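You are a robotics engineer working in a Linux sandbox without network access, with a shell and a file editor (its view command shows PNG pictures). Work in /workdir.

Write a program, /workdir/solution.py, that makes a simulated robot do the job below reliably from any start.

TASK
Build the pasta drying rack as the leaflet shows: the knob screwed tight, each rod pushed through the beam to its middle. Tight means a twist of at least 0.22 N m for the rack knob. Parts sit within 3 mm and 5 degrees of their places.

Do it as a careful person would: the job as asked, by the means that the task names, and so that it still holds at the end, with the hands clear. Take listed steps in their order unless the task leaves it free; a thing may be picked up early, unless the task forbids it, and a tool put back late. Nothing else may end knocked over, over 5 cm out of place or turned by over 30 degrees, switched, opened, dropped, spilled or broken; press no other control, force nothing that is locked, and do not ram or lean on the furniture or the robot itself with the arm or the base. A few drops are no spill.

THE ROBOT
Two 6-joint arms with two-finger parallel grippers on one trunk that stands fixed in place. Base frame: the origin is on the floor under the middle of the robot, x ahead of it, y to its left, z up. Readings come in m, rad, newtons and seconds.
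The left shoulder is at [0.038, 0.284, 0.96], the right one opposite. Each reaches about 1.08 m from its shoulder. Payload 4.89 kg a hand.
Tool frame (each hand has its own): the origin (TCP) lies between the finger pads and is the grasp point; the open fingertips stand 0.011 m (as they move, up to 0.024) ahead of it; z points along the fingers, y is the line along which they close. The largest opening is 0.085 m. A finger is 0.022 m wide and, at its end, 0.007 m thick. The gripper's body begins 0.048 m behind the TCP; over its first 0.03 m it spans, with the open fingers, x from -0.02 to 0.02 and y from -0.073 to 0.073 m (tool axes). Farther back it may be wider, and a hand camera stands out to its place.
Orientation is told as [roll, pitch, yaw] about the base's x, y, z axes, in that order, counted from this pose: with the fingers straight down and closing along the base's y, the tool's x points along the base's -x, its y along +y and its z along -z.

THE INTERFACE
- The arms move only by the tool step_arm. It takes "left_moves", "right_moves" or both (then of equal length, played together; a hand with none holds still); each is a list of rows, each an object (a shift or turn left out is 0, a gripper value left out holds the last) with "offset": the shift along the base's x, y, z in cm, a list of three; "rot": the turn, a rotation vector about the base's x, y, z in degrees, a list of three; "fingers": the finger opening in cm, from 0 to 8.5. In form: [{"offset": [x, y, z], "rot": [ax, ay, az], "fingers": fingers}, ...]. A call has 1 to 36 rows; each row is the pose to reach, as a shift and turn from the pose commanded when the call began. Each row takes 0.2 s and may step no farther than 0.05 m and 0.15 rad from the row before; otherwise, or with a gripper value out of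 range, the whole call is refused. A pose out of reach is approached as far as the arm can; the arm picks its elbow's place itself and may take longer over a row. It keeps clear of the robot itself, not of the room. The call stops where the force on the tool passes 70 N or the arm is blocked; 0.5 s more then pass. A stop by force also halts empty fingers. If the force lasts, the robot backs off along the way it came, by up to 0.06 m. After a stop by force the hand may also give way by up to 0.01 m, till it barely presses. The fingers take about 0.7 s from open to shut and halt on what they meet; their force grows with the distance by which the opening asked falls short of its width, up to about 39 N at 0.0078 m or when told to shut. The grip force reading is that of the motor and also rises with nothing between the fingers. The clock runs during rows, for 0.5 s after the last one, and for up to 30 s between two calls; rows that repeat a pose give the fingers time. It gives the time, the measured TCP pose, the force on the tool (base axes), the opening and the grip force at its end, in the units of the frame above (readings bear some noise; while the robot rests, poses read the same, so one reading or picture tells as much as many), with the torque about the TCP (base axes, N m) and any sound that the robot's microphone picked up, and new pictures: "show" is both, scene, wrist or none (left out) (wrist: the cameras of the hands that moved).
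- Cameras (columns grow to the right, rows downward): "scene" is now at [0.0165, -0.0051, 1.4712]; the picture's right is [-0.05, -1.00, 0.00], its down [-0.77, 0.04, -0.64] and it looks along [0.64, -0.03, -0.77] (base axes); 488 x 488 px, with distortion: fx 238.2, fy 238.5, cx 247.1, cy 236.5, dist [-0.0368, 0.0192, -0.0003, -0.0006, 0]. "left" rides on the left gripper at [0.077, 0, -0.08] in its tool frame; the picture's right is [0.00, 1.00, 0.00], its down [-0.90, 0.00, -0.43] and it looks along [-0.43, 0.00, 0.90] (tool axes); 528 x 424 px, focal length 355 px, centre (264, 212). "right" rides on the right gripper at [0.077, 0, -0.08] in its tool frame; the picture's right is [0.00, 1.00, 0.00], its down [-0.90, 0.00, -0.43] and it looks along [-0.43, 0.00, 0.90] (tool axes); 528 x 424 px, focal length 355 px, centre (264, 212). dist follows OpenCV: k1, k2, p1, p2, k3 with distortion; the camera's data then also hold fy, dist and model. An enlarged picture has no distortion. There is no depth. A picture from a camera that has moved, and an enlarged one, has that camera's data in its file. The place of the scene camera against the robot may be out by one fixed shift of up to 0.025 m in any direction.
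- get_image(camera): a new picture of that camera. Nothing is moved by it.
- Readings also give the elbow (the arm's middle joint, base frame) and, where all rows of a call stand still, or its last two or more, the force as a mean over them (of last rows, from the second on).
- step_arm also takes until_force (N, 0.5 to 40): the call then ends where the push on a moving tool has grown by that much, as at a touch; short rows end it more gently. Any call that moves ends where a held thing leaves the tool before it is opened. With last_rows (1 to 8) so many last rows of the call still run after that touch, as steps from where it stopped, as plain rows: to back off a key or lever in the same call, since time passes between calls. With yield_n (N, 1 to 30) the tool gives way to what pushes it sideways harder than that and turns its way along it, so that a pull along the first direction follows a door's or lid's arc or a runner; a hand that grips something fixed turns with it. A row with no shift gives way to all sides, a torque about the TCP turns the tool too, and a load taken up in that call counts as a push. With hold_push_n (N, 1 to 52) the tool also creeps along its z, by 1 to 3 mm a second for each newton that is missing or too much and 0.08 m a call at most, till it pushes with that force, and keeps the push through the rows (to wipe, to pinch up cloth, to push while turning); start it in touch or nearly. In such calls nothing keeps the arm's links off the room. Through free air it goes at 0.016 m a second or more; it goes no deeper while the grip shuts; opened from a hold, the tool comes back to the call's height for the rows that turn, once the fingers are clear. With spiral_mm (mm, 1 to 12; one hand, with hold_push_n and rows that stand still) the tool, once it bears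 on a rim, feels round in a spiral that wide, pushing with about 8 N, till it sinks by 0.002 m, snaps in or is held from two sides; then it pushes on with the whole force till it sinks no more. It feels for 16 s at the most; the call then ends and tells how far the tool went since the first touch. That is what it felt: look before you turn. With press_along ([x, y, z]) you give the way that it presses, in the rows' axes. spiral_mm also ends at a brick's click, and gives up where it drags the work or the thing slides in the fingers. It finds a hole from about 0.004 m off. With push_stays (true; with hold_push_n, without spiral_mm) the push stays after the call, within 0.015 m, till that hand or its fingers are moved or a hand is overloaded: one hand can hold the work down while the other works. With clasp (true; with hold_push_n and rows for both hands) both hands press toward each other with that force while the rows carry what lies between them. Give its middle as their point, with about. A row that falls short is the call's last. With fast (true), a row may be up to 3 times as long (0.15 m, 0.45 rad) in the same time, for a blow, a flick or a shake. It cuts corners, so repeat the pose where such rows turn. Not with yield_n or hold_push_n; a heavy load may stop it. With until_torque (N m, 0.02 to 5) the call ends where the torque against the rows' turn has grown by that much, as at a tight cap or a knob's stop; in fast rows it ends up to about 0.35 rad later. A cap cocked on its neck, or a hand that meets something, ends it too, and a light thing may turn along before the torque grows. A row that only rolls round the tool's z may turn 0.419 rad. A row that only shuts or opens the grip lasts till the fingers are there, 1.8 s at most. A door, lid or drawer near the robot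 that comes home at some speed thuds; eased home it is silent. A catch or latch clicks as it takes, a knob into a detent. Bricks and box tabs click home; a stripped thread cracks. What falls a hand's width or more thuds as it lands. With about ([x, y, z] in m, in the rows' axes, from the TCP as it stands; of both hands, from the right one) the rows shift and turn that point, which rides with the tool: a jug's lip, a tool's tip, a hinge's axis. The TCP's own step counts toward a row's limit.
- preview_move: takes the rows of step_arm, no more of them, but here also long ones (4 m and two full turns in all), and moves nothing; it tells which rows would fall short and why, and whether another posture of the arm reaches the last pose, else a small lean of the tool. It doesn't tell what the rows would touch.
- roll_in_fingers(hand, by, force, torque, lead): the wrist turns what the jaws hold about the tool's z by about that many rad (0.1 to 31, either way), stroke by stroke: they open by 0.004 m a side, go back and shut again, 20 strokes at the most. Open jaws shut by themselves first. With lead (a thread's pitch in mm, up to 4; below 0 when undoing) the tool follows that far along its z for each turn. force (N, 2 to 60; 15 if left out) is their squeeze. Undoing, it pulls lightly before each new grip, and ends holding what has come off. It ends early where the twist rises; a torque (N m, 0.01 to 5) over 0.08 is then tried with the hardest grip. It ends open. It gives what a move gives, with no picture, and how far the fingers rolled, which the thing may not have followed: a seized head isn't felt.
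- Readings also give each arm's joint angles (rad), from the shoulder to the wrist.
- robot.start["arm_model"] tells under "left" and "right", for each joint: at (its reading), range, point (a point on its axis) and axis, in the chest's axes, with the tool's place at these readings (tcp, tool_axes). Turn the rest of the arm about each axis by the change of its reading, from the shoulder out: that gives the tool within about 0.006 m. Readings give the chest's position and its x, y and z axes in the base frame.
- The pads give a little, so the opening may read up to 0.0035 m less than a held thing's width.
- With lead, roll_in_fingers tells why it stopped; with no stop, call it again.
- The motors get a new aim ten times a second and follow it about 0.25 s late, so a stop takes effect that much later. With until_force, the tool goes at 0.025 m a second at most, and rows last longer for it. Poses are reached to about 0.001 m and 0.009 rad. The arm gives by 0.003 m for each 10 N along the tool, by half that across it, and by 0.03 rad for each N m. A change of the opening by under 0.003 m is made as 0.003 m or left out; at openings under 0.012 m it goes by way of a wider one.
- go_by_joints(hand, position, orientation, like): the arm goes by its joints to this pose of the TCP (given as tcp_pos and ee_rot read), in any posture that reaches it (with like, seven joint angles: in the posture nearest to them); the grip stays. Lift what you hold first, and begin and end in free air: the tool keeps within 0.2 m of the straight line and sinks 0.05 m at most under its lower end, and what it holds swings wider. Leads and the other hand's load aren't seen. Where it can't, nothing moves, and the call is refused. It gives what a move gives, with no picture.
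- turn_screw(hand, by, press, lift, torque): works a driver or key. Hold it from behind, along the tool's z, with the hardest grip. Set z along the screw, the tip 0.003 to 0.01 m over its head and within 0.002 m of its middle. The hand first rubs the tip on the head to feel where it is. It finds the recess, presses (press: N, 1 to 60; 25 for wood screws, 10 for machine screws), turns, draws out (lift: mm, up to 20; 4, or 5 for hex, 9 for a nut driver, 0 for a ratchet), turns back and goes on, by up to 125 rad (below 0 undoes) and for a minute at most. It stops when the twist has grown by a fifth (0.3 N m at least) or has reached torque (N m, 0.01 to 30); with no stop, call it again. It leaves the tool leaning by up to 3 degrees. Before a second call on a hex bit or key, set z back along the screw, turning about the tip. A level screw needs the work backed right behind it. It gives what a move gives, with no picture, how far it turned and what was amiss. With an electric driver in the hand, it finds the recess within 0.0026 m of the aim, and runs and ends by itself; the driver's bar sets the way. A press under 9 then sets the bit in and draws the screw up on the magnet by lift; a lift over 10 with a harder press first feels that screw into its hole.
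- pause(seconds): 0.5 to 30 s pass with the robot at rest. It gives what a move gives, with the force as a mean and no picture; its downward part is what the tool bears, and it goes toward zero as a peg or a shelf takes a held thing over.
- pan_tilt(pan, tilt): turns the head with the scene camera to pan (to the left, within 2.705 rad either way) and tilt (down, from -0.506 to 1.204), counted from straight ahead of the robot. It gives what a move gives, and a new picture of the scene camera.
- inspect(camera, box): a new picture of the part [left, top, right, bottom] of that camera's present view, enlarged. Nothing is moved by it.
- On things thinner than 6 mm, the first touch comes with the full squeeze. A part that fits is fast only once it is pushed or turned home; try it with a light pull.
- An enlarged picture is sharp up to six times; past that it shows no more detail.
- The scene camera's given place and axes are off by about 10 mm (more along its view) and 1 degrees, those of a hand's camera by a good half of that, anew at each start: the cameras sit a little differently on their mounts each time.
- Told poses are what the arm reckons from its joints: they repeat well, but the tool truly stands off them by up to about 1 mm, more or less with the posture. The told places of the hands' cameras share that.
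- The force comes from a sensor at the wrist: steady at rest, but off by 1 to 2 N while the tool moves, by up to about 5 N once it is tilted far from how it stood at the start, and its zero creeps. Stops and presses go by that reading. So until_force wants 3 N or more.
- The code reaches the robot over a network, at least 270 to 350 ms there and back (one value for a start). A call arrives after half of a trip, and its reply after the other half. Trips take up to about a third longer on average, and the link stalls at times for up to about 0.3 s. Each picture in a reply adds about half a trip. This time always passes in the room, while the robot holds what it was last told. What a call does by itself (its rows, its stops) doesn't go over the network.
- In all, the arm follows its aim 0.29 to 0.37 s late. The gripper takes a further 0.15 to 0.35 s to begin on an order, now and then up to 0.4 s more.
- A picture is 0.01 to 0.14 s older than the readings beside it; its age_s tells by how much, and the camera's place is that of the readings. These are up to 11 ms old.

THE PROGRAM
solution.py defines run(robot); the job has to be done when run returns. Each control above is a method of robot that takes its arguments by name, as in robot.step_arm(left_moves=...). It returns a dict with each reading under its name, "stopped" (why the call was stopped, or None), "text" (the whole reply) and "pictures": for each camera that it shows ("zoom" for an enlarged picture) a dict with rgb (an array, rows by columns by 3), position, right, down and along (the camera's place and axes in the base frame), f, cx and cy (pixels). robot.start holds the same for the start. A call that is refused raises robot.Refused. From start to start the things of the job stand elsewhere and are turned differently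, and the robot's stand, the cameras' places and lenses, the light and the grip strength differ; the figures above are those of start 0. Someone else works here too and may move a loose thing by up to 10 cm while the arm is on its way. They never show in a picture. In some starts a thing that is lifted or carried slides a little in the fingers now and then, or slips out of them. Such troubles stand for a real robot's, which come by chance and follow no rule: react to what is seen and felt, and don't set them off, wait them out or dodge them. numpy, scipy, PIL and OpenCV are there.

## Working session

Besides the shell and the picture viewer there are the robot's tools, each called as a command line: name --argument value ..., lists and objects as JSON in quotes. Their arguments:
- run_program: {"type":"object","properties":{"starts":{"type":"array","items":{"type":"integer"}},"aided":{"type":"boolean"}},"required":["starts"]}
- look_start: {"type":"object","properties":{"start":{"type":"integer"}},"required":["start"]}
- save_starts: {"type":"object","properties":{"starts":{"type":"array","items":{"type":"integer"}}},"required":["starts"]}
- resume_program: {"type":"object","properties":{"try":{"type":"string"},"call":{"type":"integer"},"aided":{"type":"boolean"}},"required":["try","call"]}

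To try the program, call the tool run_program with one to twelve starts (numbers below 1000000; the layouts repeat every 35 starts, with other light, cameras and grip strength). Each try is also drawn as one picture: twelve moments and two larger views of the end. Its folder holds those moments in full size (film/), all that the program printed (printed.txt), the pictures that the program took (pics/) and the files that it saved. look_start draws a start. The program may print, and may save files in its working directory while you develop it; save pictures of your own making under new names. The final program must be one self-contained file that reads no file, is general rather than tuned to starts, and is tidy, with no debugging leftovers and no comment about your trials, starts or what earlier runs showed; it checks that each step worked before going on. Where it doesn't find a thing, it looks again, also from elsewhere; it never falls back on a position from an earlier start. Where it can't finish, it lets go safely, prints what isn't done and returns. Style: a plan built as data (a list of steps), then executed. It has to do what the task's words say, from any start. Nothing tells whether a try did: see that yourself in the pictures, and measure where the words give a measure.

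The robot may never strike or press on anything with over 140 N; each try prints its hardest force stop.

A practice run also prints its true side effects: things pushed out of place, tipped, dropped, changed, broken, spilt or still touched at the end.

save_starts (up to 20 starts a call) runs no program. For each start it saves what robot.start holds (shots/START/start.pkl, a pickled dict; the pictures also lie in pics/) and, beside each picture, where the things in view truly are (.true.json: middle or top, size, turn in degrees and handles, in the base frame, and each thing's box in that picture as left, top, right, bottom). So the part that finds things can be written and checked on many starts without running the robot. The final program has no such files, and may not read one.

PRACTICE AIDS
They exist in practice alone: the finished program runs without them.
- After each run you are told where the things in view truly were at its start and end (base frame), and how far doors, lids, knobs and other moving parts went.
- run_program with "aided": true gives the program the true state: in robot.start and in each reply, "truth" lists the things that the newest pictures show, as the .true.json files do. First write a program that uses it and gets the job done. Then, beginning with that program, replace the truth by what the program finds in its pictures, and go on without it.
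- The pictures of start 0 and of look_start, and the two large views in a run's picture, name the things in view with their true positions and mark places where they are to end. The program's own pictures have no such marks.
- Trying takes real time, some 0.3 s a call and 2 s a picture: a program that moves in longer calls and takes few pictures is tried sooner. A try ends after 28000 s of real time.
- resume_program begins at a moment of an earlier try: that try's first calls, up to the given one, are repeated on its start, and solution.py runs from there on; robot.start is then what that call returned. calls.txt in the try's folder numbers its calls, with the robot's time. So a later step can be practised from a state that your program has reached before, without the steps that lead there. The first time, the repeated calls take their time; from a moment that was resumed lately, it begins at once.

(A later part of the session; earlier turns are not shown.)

resume_program --try "012_start0" --call 132 --aided true

```text
start 0: the program ran to its end; ended at 477 s after 45 calls; force stops 0; side effects: none; picture: runs/015_start0/film.png
truly, at the start (base frame, m): pasta rack base middle [0.76, -0.092, 0.758], turned -21.0 degrees; rack post middle [0.839, 0.074, 0.752], turned -92.0 degrees; rack beam middle [0.704, 0.268, 0.755], turned 105.0 degrees; spacer ring middle [0.847, 0.205, 0.744], turned -158.0 degrees; drying rod middle [0.841, -0.351, 0.757], turned -25.0 degrees; drying rod middle [0.878, -0.368, 0.757], turned -25.0 degrees; drying rod middle [0.914, -0.385, 0.757], turned -25.0 degrees; drying rod middle [0.95, -0.402, 0.757], turned -25.0 degrees; drying rod middle [0.986, -0.419, 0.757], turned -25.0 degrees; drying rod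 middle [1.022, -0.436, 0.757], turned -25.0 degrees; rack knob middle [0.796, 0.165, 0.753], turned -165.0 degrees
truly, at the end (base frame, m): pasta rack base middle [0.741, -0.019, 0.758], turned -62.0 degrees; rack post middle [0.741, -0.019, 0.884], turned -153.0 degrees; rack beam middle [0.741, -0.018, 0.99], turned 117.0 degrees; spacer ring middle [0.741, -0.018, 1.009], turned -171.0 degrees; drying rod middle [0.841, -0.351, 0.757], turned -25.0 degrees; drying rod middle [0.878, -0.368, 0.757], turned -25.0 degrees; drying rod middle [0.914, -0.385, 0.757], turned -25.0 degrees; drying rod middle [0.95, -0.402, 0.757], turned -25.0 degrees; drying rod middle [0.986, -0.419, 0.757], turned -25.0 degrees; drying rod middle [1.022, -0.436, 0.757], turned -25.0 degrees; rack knob middle [0.741, -0.019, 1.027], turned 152.0 degrees
```

```bash
cd /workdir; cat runs/015_start0/log.txt | cut -c1-200 | grep -v "step_arm.*[0-9] $"
```

```text
[135] angle -0.1 Mz 0.01 F [-0.2 -0.2 14.3]
[136] angle -1.1 Mz -0.22 F [-0.4 -0.3 16.2]
[137] angle -2.5 Mz -0.23 F [-0.6  0.3 14.3]
[138] angle -4.2 Mz -0.26 F [-0.9  0.  15.9]
[139] angle -5.3 Mz -0.23 F [-1.1  0.  15.3]
[140] angle -7.0 Mz -0.22 F [-0.9  0.1 15.8]
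[141] angle -8.7 Mz -0.2 F [-0.3 -0.4 15.8]
[142] angle -12.4 Mz -0.17 F [-0.3 -0.1 16.6]
[143] angle -16.6 Mz -0.14 F [-0.4  0.1 14.4]
[144] angle -20.9 Mz -0.13 F [ 0.   0.6 15.8]
[145] angle -24.9 Mz -0.08 F [-0.4 -0.5 14.4]
[146] angle -28.9 Mz -0.08 F [-0.2  0.  13.4]
[147] angle -36.0 Mz -0.08 F [-0.1 -0.5 14.1]
[148] angle -42.9 Mz -0.02 F [ 0.  -0.6 15.5]
[149] angle -49.8 Mz -0.05 F [ 0.3 -0.7 13.8]
[150] angle -44.2 Mz 0.0 F [-0.2 -0.6 15.6]
[151] angle -38.2 Mz 0.03 F [ 0.2 -0.6 15.7]
[152] angle -32.0 Mz 0.04 F [ 0.1 -0.5 14.5]
[153] angle -26.1 Mz 0.03 F [-0.6 -0.6 13.8]
[154] angle -24.1 Mz 0.01 F [-0.7 -0.5 15.7]
[155] angle -22.2 Mz 0.08 F [ 0.  -0.3 15.3]
[156] angle -20.5 Mz 0.11 F [-0.1 -0.3 16.4]
[157] angle -18.4 Mz 0.13 F [-0.1 -0.3 15.8]
[158] angle -16.4 Mz 0.15 F [-0.3 -0.2 16.1]
[159] angle -14.6 Mz 0.16 F [-1.  -0.5 15.2]
[160] angle -12.6 Mz 0.16 F [-0.5 -0.4 13.6]
[161] angle -10.2 Mz 0.18 F [ 0.4 -0.5 14. ]
[162] angle -8.5 Mz 0.2 F [-0.8 -0.3 15.3]
[163] angle -6.4 Mz 0.23 F [ 0.   0.2 15. ]
[164] angle -4.6 Mz 0.22 F [-0.3 -0.1 14.7]
[165] angle -2.5 Mz 0.27 F [-0.6  0.  15.6]
[166] angle -0.5 Mz 0.26 F [-0.6  0.  15.1]
[167] angle 1.5 Mz 0.29 F [-0.6 -0.3 15.3]
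[168] angle 3.4 Mz 0.27 F [-1.   0.4 14.1]
[169] angle 5.3 Mz 0.35 F [-0.5  0.1 14.1]
[170] angle 7.3 Mz 0.37 F [-1.1 -0.3 13.9]
[171] angle 8.7 Mz 0.4 F [-0.1  0.1  2.4]
[172] angle 10.1 Mz 0.37 F [-0.7 -0.3 -0.1]
[173] angle 11.6 Mz 0.4 F [-0.3 -0.3  2.9]
[174] angle 13.1 Mz 0.36 F [-0.4  0.1  0.2]
[175] angle 14.6 Mz 0.42 F [-0.5 -0.4  2.8]
[177] truth rack knob {'centre': [0.741, -0.019, 1.027], 'yaw': 152.0, 'tilt': 0, 'foot_top_z': [1.014, 1.041]}
[177] truth pasta rack base {'centre': [0.741, -0.019, 0.758], 'yaw': -62.0, 'tilt': 0, 'foot_top_z': [0.74, 0.776]}
[177] truth rack beam {'centre': [0.741, -0.018, 0.99], 'yaw': 117.0, 'tilt': 0, 'foot_top_z': [0.975, 1.005]}
```

```bash
cd /workdir; ls; ls dev; wc -l dev/*.py; cat dev/a_geom.py dev/b_vision.py
```

```text
dev
pics
runs
shots
solution.py
start0
a_geom.py
b.sh
b_vision.py
build.py
c_parts.py
d_arm.py
devlib.py
dry.py
e_hand.py
fing.pkl
kin.py
lib0.py
lib1.py
mont.py
mounts.pkl
pm.py
t_cal.py
t_dims.py
t_fing.py
t_ik.py
t_lay.py
t_reach.py
t_rod.py
x_exp1.py
x_log.py
x_run.py
   65 dev/a_geom.py
  206 dev/b_vision.py
   10 dev/build.py
  204 dev/c_parts.py
   89 dev/d_arm.py
   56 dev/devlib.py
   37 dev/dry.py
  187 dev/e_hand.py
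   37 dev/kin.py
   42 dev/lib0.py
   48 dev/lib1.py
   10 dev/mont.py
   11 dev/pm.py
   29 dev/t_cal.py
   58 dev/t_dims.py
   53 dev/t_fing.py
   12 dev/t_ik.py
   18 dev/t_lay.py
   20 dev/t_reach.py
   29 dev/t_rod.py
  291 dev/x_exp1.py
   45 dev/x_log.py
    3 dev/x_run.py
 1560 total
"""Builds the pasta drying rack: base, post, beam, spacer ring, knob and six rods."""
from collections import namedtuple

import cv2
import numpy as np
from scipy.spatial.transform import Rotation

# ---------------------------------------------------------------- poses

X, Y, Z = np.eye(3)
inv = np.linalg.inv
norm = np.linalg.norm


def pose(at=(0, 0, 0), axes=np.eye(3)):
    out = np.eye(4)
    out[:3, :3], out[:3, 3] = axes, at
    return out


def shift(x=0.0, y=0.0, z=0.0):
    return pose((x, y, z))


def turn(axis, degrees):
    return pose(axes=cv2.Rodrigues(np.radians(degrees) * np.asarray(axis, float))[0])


def twist(six):
    """The pose with this shift (m) and rotation vector (rad)."""
    return pose(six[:3], cv2.Rodrigues(np.asarray(six[3:], float))[0])


def rotvec(axes):
    return Rotation.from_matrix(axes[:3, :3]).as_rotvec()


def apply(frame, points):
    return np.asarray(points, float) @ frame[:3, :3].T + frame[:3, 3]


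def gap(a, b):
    """Distance (m) and angle (degrees) between two poses."""
    return norm(a[:3, 3] - b[:3, 3]), np.degrees(norm(rotvec(a[:3, :3] @ b[:3, :3].T)))


def between(a, b, share):
    axes = cv2.Rodrigues(share * rotvec(b[:3, :3] @ a[:3, :3].T))[0] @ a[:3, :3]
    return pose(a[:3, 3] + share * (b[:3, 3] - a[:3, 3]), axes)


def heading(vector):
    return np.degrees(np.arctan2(vector[1], vector[0]))


def wrap(degrees, period=360):
    return (degrees + period / 2) % period - period / 2


DOWN = pose(axes=np.diag([-1.0, 1.0, -1.0]))


def hand_pose(at, yaw=0.0, pitch=0.0, roll=0.0):
    """Fingers down at a point; a pitch below zero points them ahead, along the yaw."""
    return pose(at) @ turn(Z, yaw) @ turn(Y, pitch) @ turn(X, roll) @ DOWN


# ---------------------------------------------------------------- pictures

class View:
    """A picture and the pose of the camera that took it."""

    def __init__(self, picture, camera, tool=None, screens=()):
        self.rgb = picture["rgb"].astype(np.float32)
        self.smooth = cv2.GaussianBlur(self.rgb, (0, 0), 0.7)
        self.f = picture["f"]
        self.centre = np.array([picture["cx"], picture["cy"]]) - 0.5
        self.size = np.array(self.rgb.shape[1::-1])
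        self.camera, self.tool, self.screens = camera, tool, list(screens)

    def pixels(self, points, frame=np.eye(4)):
        local = apply(inv(self.camera) @ frame, points)
        return self.centre + self.f * local[..., :2] / np.maximum(local[..., 2:], 1e-3)

    def holds(self, pixels, margin=3):
        return np.all((pixels > margin) & (pixels < self.size - 1 - margin), axis=-1)

    def colours(self, pixels):
        flat = np.asarray(pixels, np.float32).reshape(len(pixels), -1, 2)
        out = cv2.remap(self.smooth, flat, None, cv2.INTER_LINEAR, borderMode=cv2.BORDER_REPLICATE)
        return out.reshape(np.shape(pixels)[:-1] + (3,))

    def sees(self, points):
        """Which of these points lie in the picture and behind no screen."""
        return self.holds(self.pixels(points)) & ~hidden(points, self.camera[:3, 3], self.screens)


Block = namedtuple("Block", "frame half")


def block(low, high):
    low, high = np.minimum(low, high), np.maximum(low, high)
    return Block(pose((low + high) / 2), (high - low) / 2)


def placed(frame, blocks, grow=0.0):
    return [Block(frame @ b.frame, b.half + grow) for b in blocks]


def hidden(points, eye, blocks):
    """For each point: does the line of sight pass through one of the blocks?"""
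    out = np.zeros(len(points), bool)
    for frame, half in blocks:
        back = inv(frame)
        start = apply(back, eye)
        way = apply(back, points) - start
        way[np.abs(way) < 1e-9] = 1e-9
        a, b = (-half - start) / way, (half - start) / way
        enter, leave = np.minimum(a, b).max(1), np.maximum(a, b).min(1)
        out |= (enter < leave) & (enter < 1) & (leave > 0)
    return out


# ---------------------------------------------------------------- outlines and their fit

def line(a, b, spacing=0.002, inset=0.0012):
    """Points and tangents along a straight edge, without its very ends."""
    a, b = np.array(a, float), np.array(b, float)
    length = norm(b - a)
    way = (b - a) / length
    inset = min(inset, length / 4)
    steps = np.linspace(inset, length - inset, max(2, int(length / spacing)))
    return np.hstack([a + steps[:, None] * way, np.tile(way, (len(steps), 1))])


def circle(centre, radius, u=X, v=Y, count=28):
    angles = (np.arange(count) + 0.5) * 2 * np.pi / count
    cos, sin = np.cos(angles)[:, None], np.sin(angles)[:, None]
    return np.hstack([np.asarray(centre) + radius * (cos * u + sin * v), cos * v - sin * u])


def square(half, z, spacing=0.002):
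    corners = [(half, half, z), (-half, half, z), (-half, -half, z), (half, -half, z)]
    return np.vstack([line(corners[k - 1], corners[k], spacing) for k in range(4)])


def box_edges(low, high, eye, spacing=0.004):
    """The edges of a box that border on a face which the eye sees at not too flat an angle."""
    ends = np.array([low, high], float)
    reach = norm(eye - ends.mean(0))
    facing = np.array([ends[0] - eye, eye - ends[1]]) / reach
    out = []
    for along in range(3):
        i, j = (along + 1) % 3, (along + 2) % 3
        for m in range(2):
            for n in range(2):
                if max(facing[m, i], facing[n, j]) > 0.1:
                    a = ends[0].copy()
                    a[i], a[j] = ends[m, i], ends[n, j]
                    b = a.copy()
                    b[along] = ends[1, along]
                    out.append(line(a, b, spacing))
    return np.vstack(out)


def flanks(a, b, radius, eye, spacing=0.002):
    """The two lines that bound a cylinder as the eye sees it."""
    a, b = np.array(a, float), np.array(b, float)
    way = (b - a) / norm(b - a)
    toward = eye - a - (eye - a) @ way * way
    cos = min(1.0, radius / norm(toward))
    toward /= norm(toward)
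    side = np.cross(way, toward) * np.sqrt(1 - cos ** 2)
    return np.vstack([line(a + radius * (cos * toward + s * side), b + radius * (cos * toward + s * side), spacing)
                      for s in (1, -1)])


def facing_arc(ring, centre, eye, least=0.15):
    """The part of a circle on a cylinder that looks toward the eye."""
    out, sight = ring[:, :3] - centre, eye - ring[:, :3]
    return ring[np.sum(out * sight, 1) > least * norm(out, axis=1) * norm(sight, axis=1)]


Match = namedtuple("Match", "points normals targets weights")


def edge_strength(view, pixels, normals, offsets):
    """How sharply the colour changes across each edge sample, at these offsets from it."""
    along = normals[:, ::-1] * (1, -1)
    grid = (pixels[:, None, None] + offsets[None, :, None, None] * normals[:, None, None]
            + np.array([-1.5, 0, 1.5])[None, None, :, None] * along[:, None, None])
    profile = view.colours(grid).mean(2)
    change = norm(np.gradient(profile, offsets, axis=1), axis=2)
    return change / (30 + profile.mean((1, 2))[:, None]) * 100


def visible_outline(view, outline, frame):
    """Points of the outline that the view shows, their pixels and their normals in the picture."""
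    edges = outline(apply(inv(frame), view.camera[:3, 3]))
    points = edges[:, :3]
    pixels = view.pixels(points, frame)
    along = view.pixels(points + 1e-4 * edges[:, 3:], frame) - pixels
    keep = view.sees(apply(frame, points)) & (norm(along, axis=1) > 1e-9)
    along = along[keep] / norm(along[keep], axis=1)[:, None]
    return points[keep], pixels[keep], along[:, ::-1] * (1, -1)


def match(view, outline, frame, reach):
    """For each outline point the nearest clear edge in the picture, within reach (pixels)."""
    points, pixels, normals = visible_outline(view, outline, frame)
    if not len(points):
        return Match(points, normals, pixels, np.zeros(0))
    offsets = np.arange(-np.ceil(reach) - 1, np.ceil(reach) + 1.1, 0.5)
    strength = edge_strength(view, pixels, normals, offsets)
    inner = strength[:, 1:-1]
    peaks = (inner >= strength[:, :-2]) & (inner > strength[:, 2:]) & (inner > 2.0)
    merit = peaks * np.sqrt(np.minimum(inner, 25)) * np.exp(-0.5 * (offsets[1:-1] / reach) ** 2)
    best, rows = merit.argmax(1) + 1, np.arange(len(points))
    before, top, after = (strength[rows, best + k] for k in (-1, 0, 1))
    found = offsets[best] + 0.25 * (before - after) / np.minimum(before - 2 * top + after, -1e-6)
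    weights = (merit.max(1) > 0) * np.minimum(top / 8, 1)
    return Match(points, normals, pixels + np.clip(found, -reach - 1, reach + 1)[:, None] * normals, weights)


def misses(view, found, frame):
    return np.sum((view.pixels(found.points, frame) - found.targets) * found.normals, 1)


def pixels_per_metre(view, outline, frame):
    points = visible_outline(view, outline, frame)[0]
    return view.f / np.median(apply(inv(view.camera) @ frame, points)[:, 2]) if len(points) else view.f


Fit = namedtuple("Fit", "pose support count")


def fit(outline, views, guess, freedom, reach=0.003, carriers=None, centre=None):
    """Moves a pose till its outline lies on the edges in the views.

    freedom is the expected spread of the pose about centre (or the guess) along and about its own axes, in m and
    degrees. With carriers, the pose counts from a frame that stood at these poses for the views.
    """
    spread = np.array(freedom, float) * [1, 1, 1, *[np.pi / 180] * 3]
    free = np.flatnonzero(spread)
    carriers = carriers or [np.eye(4)] * len(views)
    outlines = outline if isinstance(outline, list) else [outline] * len(views)
    centre = guess if centre is None else centre
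    scales = [pixels_per_metre(v, o, c @ guess) for v, o, c in zip(views, outlines, carriers)]
    now = guess
    for share in (1, 0.7, 0.45, 0.3, 0.18, 0.1, 0.05, 0.05):
        reaches = [np.clip(share * reach * s, 1.5, 45) for s in scales]
        found = [match(v, o, c @ now, r) for v, o, c, r in zip(views, outlines, carriers, reaches)]
        weights = np.concatenate([m.weights for m in found])
        limits = np.concatenate([np.full(len(m.points), r) for m, r in zip(found, reaches)])
        if np.count_nonzero(weights) < 8:
            return Fit(now, 0.0, len(weights))

        def residual(at):
            return np.concatenate([misses(v, m, c @ at) for v, m, c in zip(views, found, carriers)])

        for _ in range(3):
            miss = residual(now)
            slope = np.stack([(residual(now @ twist(1e-5 * np.eye(6)[k])) - miss) / 1e-5 for k in free], 1)
            trust = weights / (1 + (miss / (0.35 * limits)) ** 2) / (0.7 * limits) ** 2
            away = inv(centre) @ now
            away = np.r_[away[:3, 3], rotvec(away)][free]
            step = np.zeros(6)
            step[free] = -np.linalg.solve(slope.T @ (slope * trust[:, None]) + np.diag(spread[free] ** -2),
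                                          slope.T @ (trust * miss) + away / spread[free] ** 2)
            now = now @ twist(step)
    return Fit(now, float(np.mean((weights > 0.25) & (np.abs(residual(now)) < 0.8 * limits))), len(weights))
```

```bash
cd /workdir; cat dev/c_parts.py dev/d_arm.py
```

```text
# ---------------------------------------------------------------- the parts
# Base, beam, spacer and knob count from the middle of their underside, the post from the middle of its foot
# (x toward the stud), a rod from its middle (x along it).

PLATE_HALF, PLATE_TOP, BOSS_HALF, BOSS_TOP, SOCKET_HALF, SOCKET_FLOOR = 0.095, 0.020, 0.032, 0.036, 0.0124, 0.006
POST_HALF, POST_TOP, STUD_TOP, STUD_RADIUS = 0.012, 0.235, 0.277, 0.003
BEAM_HALF, BEAM_SIDE, BEAM_TOP, NOTCH_HALF, NOTCH_DEPTH = 0.14, 0.013, 0.030, 0.0123, 0.006
HOLES, HOLE_HEIGHT, HOLE_RADIUS, BORE_RADIUS = (0.04, -0.04, 0.08, -0.08, 0.12, -0.12), 0.017, 0.00535, 0.0035
SPACER_RADIUS, SPACER_TOP = 0.0125, 0.008
KNOB_RADIUS, KNOB_TOP, KNOB_FLAT, KNOB_BAND, KNOB_NECK = 0.017, 0.027, 0.013, (0.010, 0.023), 0.012
ROD_RADIUS, ROD_HALF, BAND_HALF, ROD_CHAMFER, ROD_FLAT = 0.005, 0.1201, 0.013, 0.0025, 0.0034


def base_outline(eye):
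    return np.vstack([square(PLATE_HALF, PLATE_TOP, 0.005), square(BOSS_HALF, BOSS_TOP, 0.003),
                      square(SOCKET_HALF, BOSS_TOP, 0.0015)])


def post_outline(eye):
    body = box_edges((0, -POST_HALF, -POST_HALF), (POST_TOP, POST_HALF, POST_HALF), eye, 0.002)
    stud = flanks((POST_TOP + 0.002) * X, (STUD_TOP - 0.002) * X, STUD_RADIUS, eye)
    core = block((0.001, -0.011, -0.011), (POST_TOP - 0.001, 0.011, 0.011))
    return np.vstack([body, stud[~hidden(stud[:, :3], eye, [core])]])


def beam_outline(eye):
    edges = box_edges((-BEAM_HALF, -BEAM_SIDE, 0), (BEAM_HALF, BEAM_SIDE, BEAM_TOP), eye, 0.003)
    out = [edges[(np.abs(edges[:, 0]) > NOTCH_HALF + 0.001) | (edges[:, 2] > NOTCH_DEPTH)]]
    if eye[2] - BEAM_TOP > 0.2 * norm(eye):
        out.append(circle((0, 0, BEAM_TOP), BORE_RADIUS, count=20))
    side = np.sign(eye[1]) * BEAM_SIDE
    for x in HOLES:
        if abs(eye[1]) - BEAM_SIDE > 0.3 * norm(eye - x * X):
            out.append(circle((x, side, HOLE_HEIGHT), HOLE_RADIUS, X, Z, 28))
    return np.vstack(out)


def spacer_outline(eye):
    return np.vstack([circle((0, 0, SPACER_TOP), SPACER_RADIUS, count=48), circle((0, 0, SPACER_TOP), BORE_RADIUS),
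                      facing_arc(circle((0, 0, 0), SPACER_RADIUS, count=32), np.zeros(3), eye, 0.3)])


def knob_outline(eye):
    low, high = KNOB_BAND
    shoulder = circle((0, 0, high), KNOB_RADIUS, count=56)
    sight = eye - shoulder[:, :3]
    slope = shoulder[:, :3] * (1, 1, 0) / KNOB_RADIUS + Z
    out = [circle((0, 0, KNOB_TOP), KNOB_FLAT, count=32), shoulder[np.sum(slope * sight, 1) > 0],
           facing_arc(circle((0, 0, low), KNOB_RADIUS, count=48), low * Z, eye, 0.2)]
    if norm(eye[:2]) > 0.4 * norm(eye):
        out.append(flanks(low * Z, high * Z, KNOB_RADIUS, eye, 0.001))
    return np.vstack(out)


def rod_outline(eye):
    end = ROD_HALF - ROD_CHAMFER
    out = [flanks(-end * X, end * X, ROD_RADIUS, eye, 0.004)]
    ring = circle((0, 0, 0), 1, Y, Z, 40)[:, :3]
    upper = ring @ eye - ROD_RADIUS > 0.4 * norm(eye[1:])
    for side in (1, -1):
        band, rim, flat = (circle(side * x * X, radius, Y, Z, 40)
                           for x, radius in ((BAND_HALF, ROD_RADIUS), (end, ROD_RADIUS), (ROD_HALF, ROD_FLAT)))
        sight = eye - flat[:, :3]
        chamfer = np.sum((ring * ROD_CHAMFER + side * (ROD_RADIUS - ROD_FLAT) * X) * sight, 1) > 0
        out += [band[upper], rim[upper & ~chamfer], flat[chamfer | (side * sight[:, 0] > 0.1 * norm(sight[0]))]]
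    return np.vstack(out)


def upright_block(half_x, half_y, bottom, top):
    return block((-half_x, -half_y, bottom), (half_x, half_y, top))


def lying_block(half, start, end):
    return block((start, -half, -half), (end, half, half))


Kind = namedtuple("Kind", "name outline blocks width")
BASE = Kind("base", base_outline, [upright_block(PLATE_HALF, PLATE_HALF, 0, PLATE_TOP),
                                   upright_block(BOSS_HALF, BOSS_HALF, PLATE_TOP, BOSS_TOP)], 2 * BOSS_HALF)
POST = Kind("post", post_outline, [lying_block(POST_HALF, 0, POST_TOP), lying_block(STUD_RADIUS, POST_TOP, STUD_TOP)], 2 * POST_HALF)
BEAM = Kind("beam", beam_outline, [upright_block(BEAM_HALF, BEAM_SIDE, 0, BEAM_TOP)], 2 * BEAM_SIDE)
SPACER = Kind("spacer", spacer_outline, [upright_block(0.012, 0.012, 0, SPACER_TOP)], 0.024)
KNOB = Kind("knob", knob_outline, [upright_block(0.016, 0.016, 0, KNOB_TOP)], 2 * KNOB_RADIUS)
ROD = Kind("rod", rod_outline, [lying_block(ROD_RADIUS, -ROD_HALF, ROD_HALF)], 2 * ROD_RADIUS)


# ---------------------------------------------------------------- the gripper

OPEN = 0.085
PAD_HALF, PAD_LENGTH, PAD_THICK, PAD_CORNER, PAD_RUBBER = 0.011, 0.0376, 0.00667, 0.0048, 0.00157
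NOMINAL_MOUNT = shift(0.077, 0, -0.0795) @ turn(Y, -25.45) @ turn(Z, 90)


def fingertip(opening):
    """How far the fingertips stand ahead of the TCP; they swing on an arc as they close."""
    return np.sqrt(0.05643 ** 2 - (opening / 2 - 0.00595) ** 2) - 0.0316


def pad_outline(opening):
    def outline(eye):
        out = []
        tip = fingertip(opening)
        corner = np.array([PAD_HALF - PAD_CORNER, 0, tip - PAD_CORNER])
        for side in (1, -1):
            def at(x, outward, back):
                return x, side * (opening / 2 + 0.00013 + outward), tip - back

            crest = flanks(corner + Y * side * (opening / 2 + 0.001), corner + Y * side * (opening / 2 + 0.0065),
                           PAD_CORNER, eye, 0.0004)
            out += [crest[crest[:, 2] > corner[2]],
                    line(at(-PAD_HALF, 0, 0.006), at(-PAD_HALF, 0, 0.036), 0.001),
                    line(at(-0.006, 0, 0), at(0.006, 0, 0), 0.001),
                    line(at(-PAD_HALF, 0, PAD_LENGTH), at(-PAD_HALF, 0.0024, PAD_LENGTH), 0.0005),
                    line(at(PAD_HALF, 0.002, PAD_LENGTH), at(PAD_HALF, PAD_THICK, PAD_LENGTH), 0.0004),
                    line(at(PAD_HALF, PAD_THICK, 0.005), at(PAD_HALF, PAD_THICK, 0.036), 0.001),
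                    line(at(PAD_HALF, PAD_RUBBER, 0.005), at(PAD_HALF, PAD_RUBBER, 0.036), 0.001)]
        return np.vstack(out)
    return outline


def finger_screens(opening):
    """Blocks that cover the fingers in a picture."""
    tip, inner = fingertip(opening), opening / 2 - 0.0006
    return [block((-x, side * inner, back), (x, side * (inner + thick), front)) for side in (1, -1)
            for x, thick, back, front in ((0.0118, 0.0085, -0.03, tip + 0.0008), (0.009, 0.018, -0.04, tip - 0.005),
                                          (0.021, 0.04, -0.07, tip - 0.036))]


def hand_balls(opening):
    """Centres and radii of balls that fill the hand, in the tool frame."""
    tip, half = fingertip(opening), opening / 2
    balls = [(0, 0, -0.075, 0.027), (0, 0, -0.11, 0.042), (0, 0, -0.15, 0.042), (0, 0, -0.19, 0.046),
             (0, 0, -0.242, 0.062), (0.077, 0, -0.09, 0.03), (0.045, 0, -0.11, 0.025)]
    for side in (1, -1):
        balls += [(x, side * (half + 0.0035), tip - back, 0.0035) for x in (-0.007, 0, 0.007) for back in (0.004, 0.01)]
        balls += [(x, side * (half + 0.007), tip - 0.021, 0.007) for x in (-0.005, 0.005)]
        balls += [(0, side * (half + 0.011), tip - 0.04, 0.013), (0, side * (half / 2 + 0.032), -0.062, 0.021)]
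    return np.array(balls)


def carried(frames, balls):
    """The balls at each of these poses."""
    centres = np.einsum("...ij,bj->...bi", frames[..., :3, :3], balls[:, :3]) + frames[..., None, :3, 3]
    return np.concatenate([centres, np.broadcast_to(balls[:, 3:], centres.shape[:-1] + (1,))], -1)


def clearance(balls, blocks):
    """The least distance between any of the balls and any of the blocks."""
    least = np.full(balls.shape[:-2], np.inf)
    for frame, half in blocks:
        out = np.abs((balls[..., :3] - frame[:3, 3]) @ frame[:3, :3]) - half
        apart = norm(np.maximum(out, 0), axis=-1) + np.minimum(out.max(-1), 0) - balls[..., 3]
        least = np.minimum(least, apart.min(-1))
    return least


def fill(blocks, spacing=0.015):
    """Points (balls of no size) over the faces of the blocks."""
    out = []
    for frame, half in blocks:
        grid = np.stack(np.meshgrid(*[np.linspace(-h, h, 2 + int(2 * h / spacing)) for h in half]), -1).reshape(-1, 3)
        out.append(apply(frame, grid))
    return np.pad(np.vstack(out), ((0, 0), (0, 1)))


def sweep(view, outline, frame, candidates, blur):
    """Of the candidate moves of a pose, the one that brings its outline nearest to edges in the view."""
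    points, _, normals = visible_outline(view, outline, frame)
    if not len(points):
        return frame
    image = np.log(20 + cv2.GaussianBlur(view.rgb, (0, 0), 1.2))
    dx, dy = (cv2.Sobel(image, cv2.CV_32F, *way) / 8 for way in ((1, 0), (0, 1)))
    angles = np.arange(8) * np.pi / 8
    maps = np.stack([cv2.GaussianBlur(np.minimum(norm(dx * float(np.cos(a)) + dy * float(np.sin(a)), axis=2), 0.1),
                                      (0, 0), blur) for a in angles])
    which = np.round(np.arctan2(normals[:, 1], normals[:, 0]) / np.pi * 8).astype(int) % 8
    local = inv(view.camera) @ frame @ candidates
    moved = np.einsum("cij,pj->cpi", local[:, :3, :3], points) + local[:, None, :3, 3]
    pixels = np.round(view.centre + view.f * moved[..., :2] / np.maximum(moved[..., 2:], 1e-3)).astype(int)
    inside = view.holds(pixels, 0)
    pixels *= inside[..., None]
    return frame @ candidates[np.argmax(np.sum(maps[which, pixels[..., 1], pixels[..., 0]] * inside, 1))]


def lattice(*ranges):
    """Poses on a grid: for each of x, y, z (m) and the turns about them (degrees) a half range and a step."""
    ranges = list(ranges) + [None] * (6 - len(ranges))
    axes = [np.zeros(1) if r is None else np.arange(-round(r[0] / r[1]), round(r[0] / r[1]) + 1) * r[1] for r in ranges]
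    grid = np.stack(np.meshgrid(*axes), -1).reshape(-1, 6)
    out = np.tile(np.eye(4), (len(grid), 1, 1))
    out[:, :3, 3], out[:, :3, :3] = grid[:, :3], Rotation.from_rotvec(np.radians(grid[:, 3:])).as_matrix()
    return out


def find_mount(shots):
    """The camera's pose on the hand, from pictures of the empty fingers: (picture, opening) pairs."""
    views = [View(picture, NOMINAL_MOUNT) for picture, _ in shots]
    outlines = [pad_outline(opening) for _, opening in shots]
    tool = sweep(views[0], lambda eye: outlines[0](eye)[::2], np.eye(4), lattice(*[(0.024, 0.0015)] * 3), 2.0)
    fitted = fit(outlines[0], views[:1], tool, (0.01, 0.01, 0.01, 1, 1, 1), 0.002)
    fitted = fit(outlines, views, fitted.pose, (0.01, 0.01, 0.01, 1, 1, 1), 0.0007)
    return inv(fitted.pose) @ NOMINAL_MOUNT, fitted.support


# ---------------------------------------------------------------- the arms

def spun(vectors, axis, angles):
    """Vectors turned about an axis, each by its angle."""
    cos, sin = np.cos(angles)[..., None], np.sin(angles)[..., None]
    return vectors * cos + np.cross(axis, vectors) * sin + axis * (vectors @ axis)[..., None] * (1 - cos)


def angle_about(axis, a, b):
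    return np.arctan2(np.cross(a, b) @ axis, np.sum(a * b, -1) - (a @ axis) * (b @ axis))


class Arm:
    """The joints of one arm: from angles to poses, and back in the posture in which it starts."""

    def __init__(self, model, chest):
        self.joints = [k for k, axis in enumerate(model["axis"]) if norm(axis) > 0.5]
        self.zero, limits, points, axes = (np.array(model[key])[self.joints] for key in ("at", "range", "point", "axis"))
        self.low, self.high = (limits + (0.08, -0.08)).T
        self.low[2], self.low[4], self.high[4] = 0.3, 0.4, np.pi - 0.4
        self.points, self.axes = points + chest, axes / norm(axes, axis=1)[:, None]
        self.tool = pose(model["tcp"] + np.array(chest), np.array(model["tool_axes"]).T)
        p, a = self.points, self.axes
        self.wrist = p[5] + (p[4] - p[5]) @ a[5] * a[5]
        links = [(2, p[2], p[3], 8), (3, p[3], p[4] + 0.1 * (p[4] - p[3]), 3), (4, p[4], self.wrist, 3)]
        self.links = [(k, np.pad(np.linspace(start, end, count), ((0, 0), (0, 1)), constant_values=0.058))
                      for k, start, end, count in links]

    def follow(self, angles):
        """The tool's poses at these rows of joint angles, and balls that fill the forearm and the wrist."""
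        frames = [np.eye(4)]
        for point, axis, change in zip(self.points, self.axes, (angles - self.zero).T):
            joint = np.tile(np.eye(4), (len(angles), 1, 1))
            joint[:, :3, :3] = Rotation.from_rotvec(change[:, None] * axis).as_matrix()
            joint[:, :3, 3] = point - joint[:, :3, :3] @ point
            frames.append(frames[-1] @ joint)
        return frames[-1] @ self.tool, np.concatenate([carried(frames[k + 1], balls) for k, balls in self.links], 1)

    def solve(self, tools):
        """Joint angles for each of the tool's poses, and whether the arm reaches it."""
        p, a = self.points, self.axes
        up, across = a[0], a[1]
        change = np.asarray(tools) @ inv(self.tool)
        wrist = change[:, :3, :3] @ self.wrist + change[:, :3, 3] - p[0]
        aside = across @ (self.wrist - p[0]) / norm(np.cross(wrist, up), axis=1)
        side = np.sign(angle_about(up, self.wrist - p[0], across))
        first = angle_about(up, across, wrist) + side * np.arccos(np.clip(aside, -1, 1))
        wrist, last_axis, mark = (spun(v, up, -first) for v in (wrist, change[:, :3, :3] @ a[5], change[:, :3, :3] @ a[4]))
        pitch = angle_about(across, a[4], np.cross(across, last_axis) * np.sign(np.cross(across, a[5]) @ a[4]))
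        span = wrist + p[0] - spun(self.wrist - p[3], across, pitch) - p[1]
        upper, fore, span = (v - (v @ across)[..., None] * across for v in (p[2] - p[1], p[3] - p[2], span))
        cos = (np.sum(span ** 2, 1) - upper @ upper - fore @ fore) / (2 * norm(upper) * norm(fore))
        bend = angle_about(across, upper, fore)
        third = np.sign(bend) * np.arccos(np.clip(cos, -1, 1)) - bend
        second = angle_about(across, upper + spun(fore, across, third), span)
        fifth = angle_about(a[4], a[5], spun(last_axis, across, -pitch))
        sixth = angle_about(a[5], a[4], spun(spun(mark, across, -pitch), a[4], -fifth))
        turns = [first, second, third * (a[2] @ across), (pitch - second - third) * (a[3] @ across), fifth, sixth]
        angles = self.low + (self.zero + np.stack(turns, 1) - self.low) % (2 * np.pi)
        return angles, np.all(angles <= self.high, 1) & (np.abs(cos) < 1)


def find_route(start, goal, free):
    """Joint angles from start to goal, by way of places in between where the straight way isn't free."""
    if free(start, goal):
        return [start, goal]
    chance = np.random.default_rng(0)
    trees = [[start]], [[goal]]
    for attempt in range(500):
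        spread = (0.1 + attempt / 400) * np.array([0.6, 0.8, 1.2, 1.2, 0.6, 0.8])
        via = start + chance.uniform(-0.1, 1.1) * (goal - start) + chance.normal(size=6) * spread
        if not free(via, via):
            continue
        links = []
        for tree in trees:
            nearest = sorted(tree, key=lambda way: norm(way[-1] - via) + 0.2 * len(way))[:4]
            links.append(next((way + [via] for way in nearest if free(way[-1], via)), None))
        if all(links):
            way, short = links[0] + links[1][-2::-1], [0]
            while short[-1] < len(way) - 1:
                short.append(next(k for k in range(len(way) - 1, short[-1], -1)
                                  if k == short[-1] + 1 or free(way[short[-1]], way[k])))
            return [way[k] for k in short]
        for tree, link in zip(trees, links):
            if link:
                tree.append(link)
    return None
```

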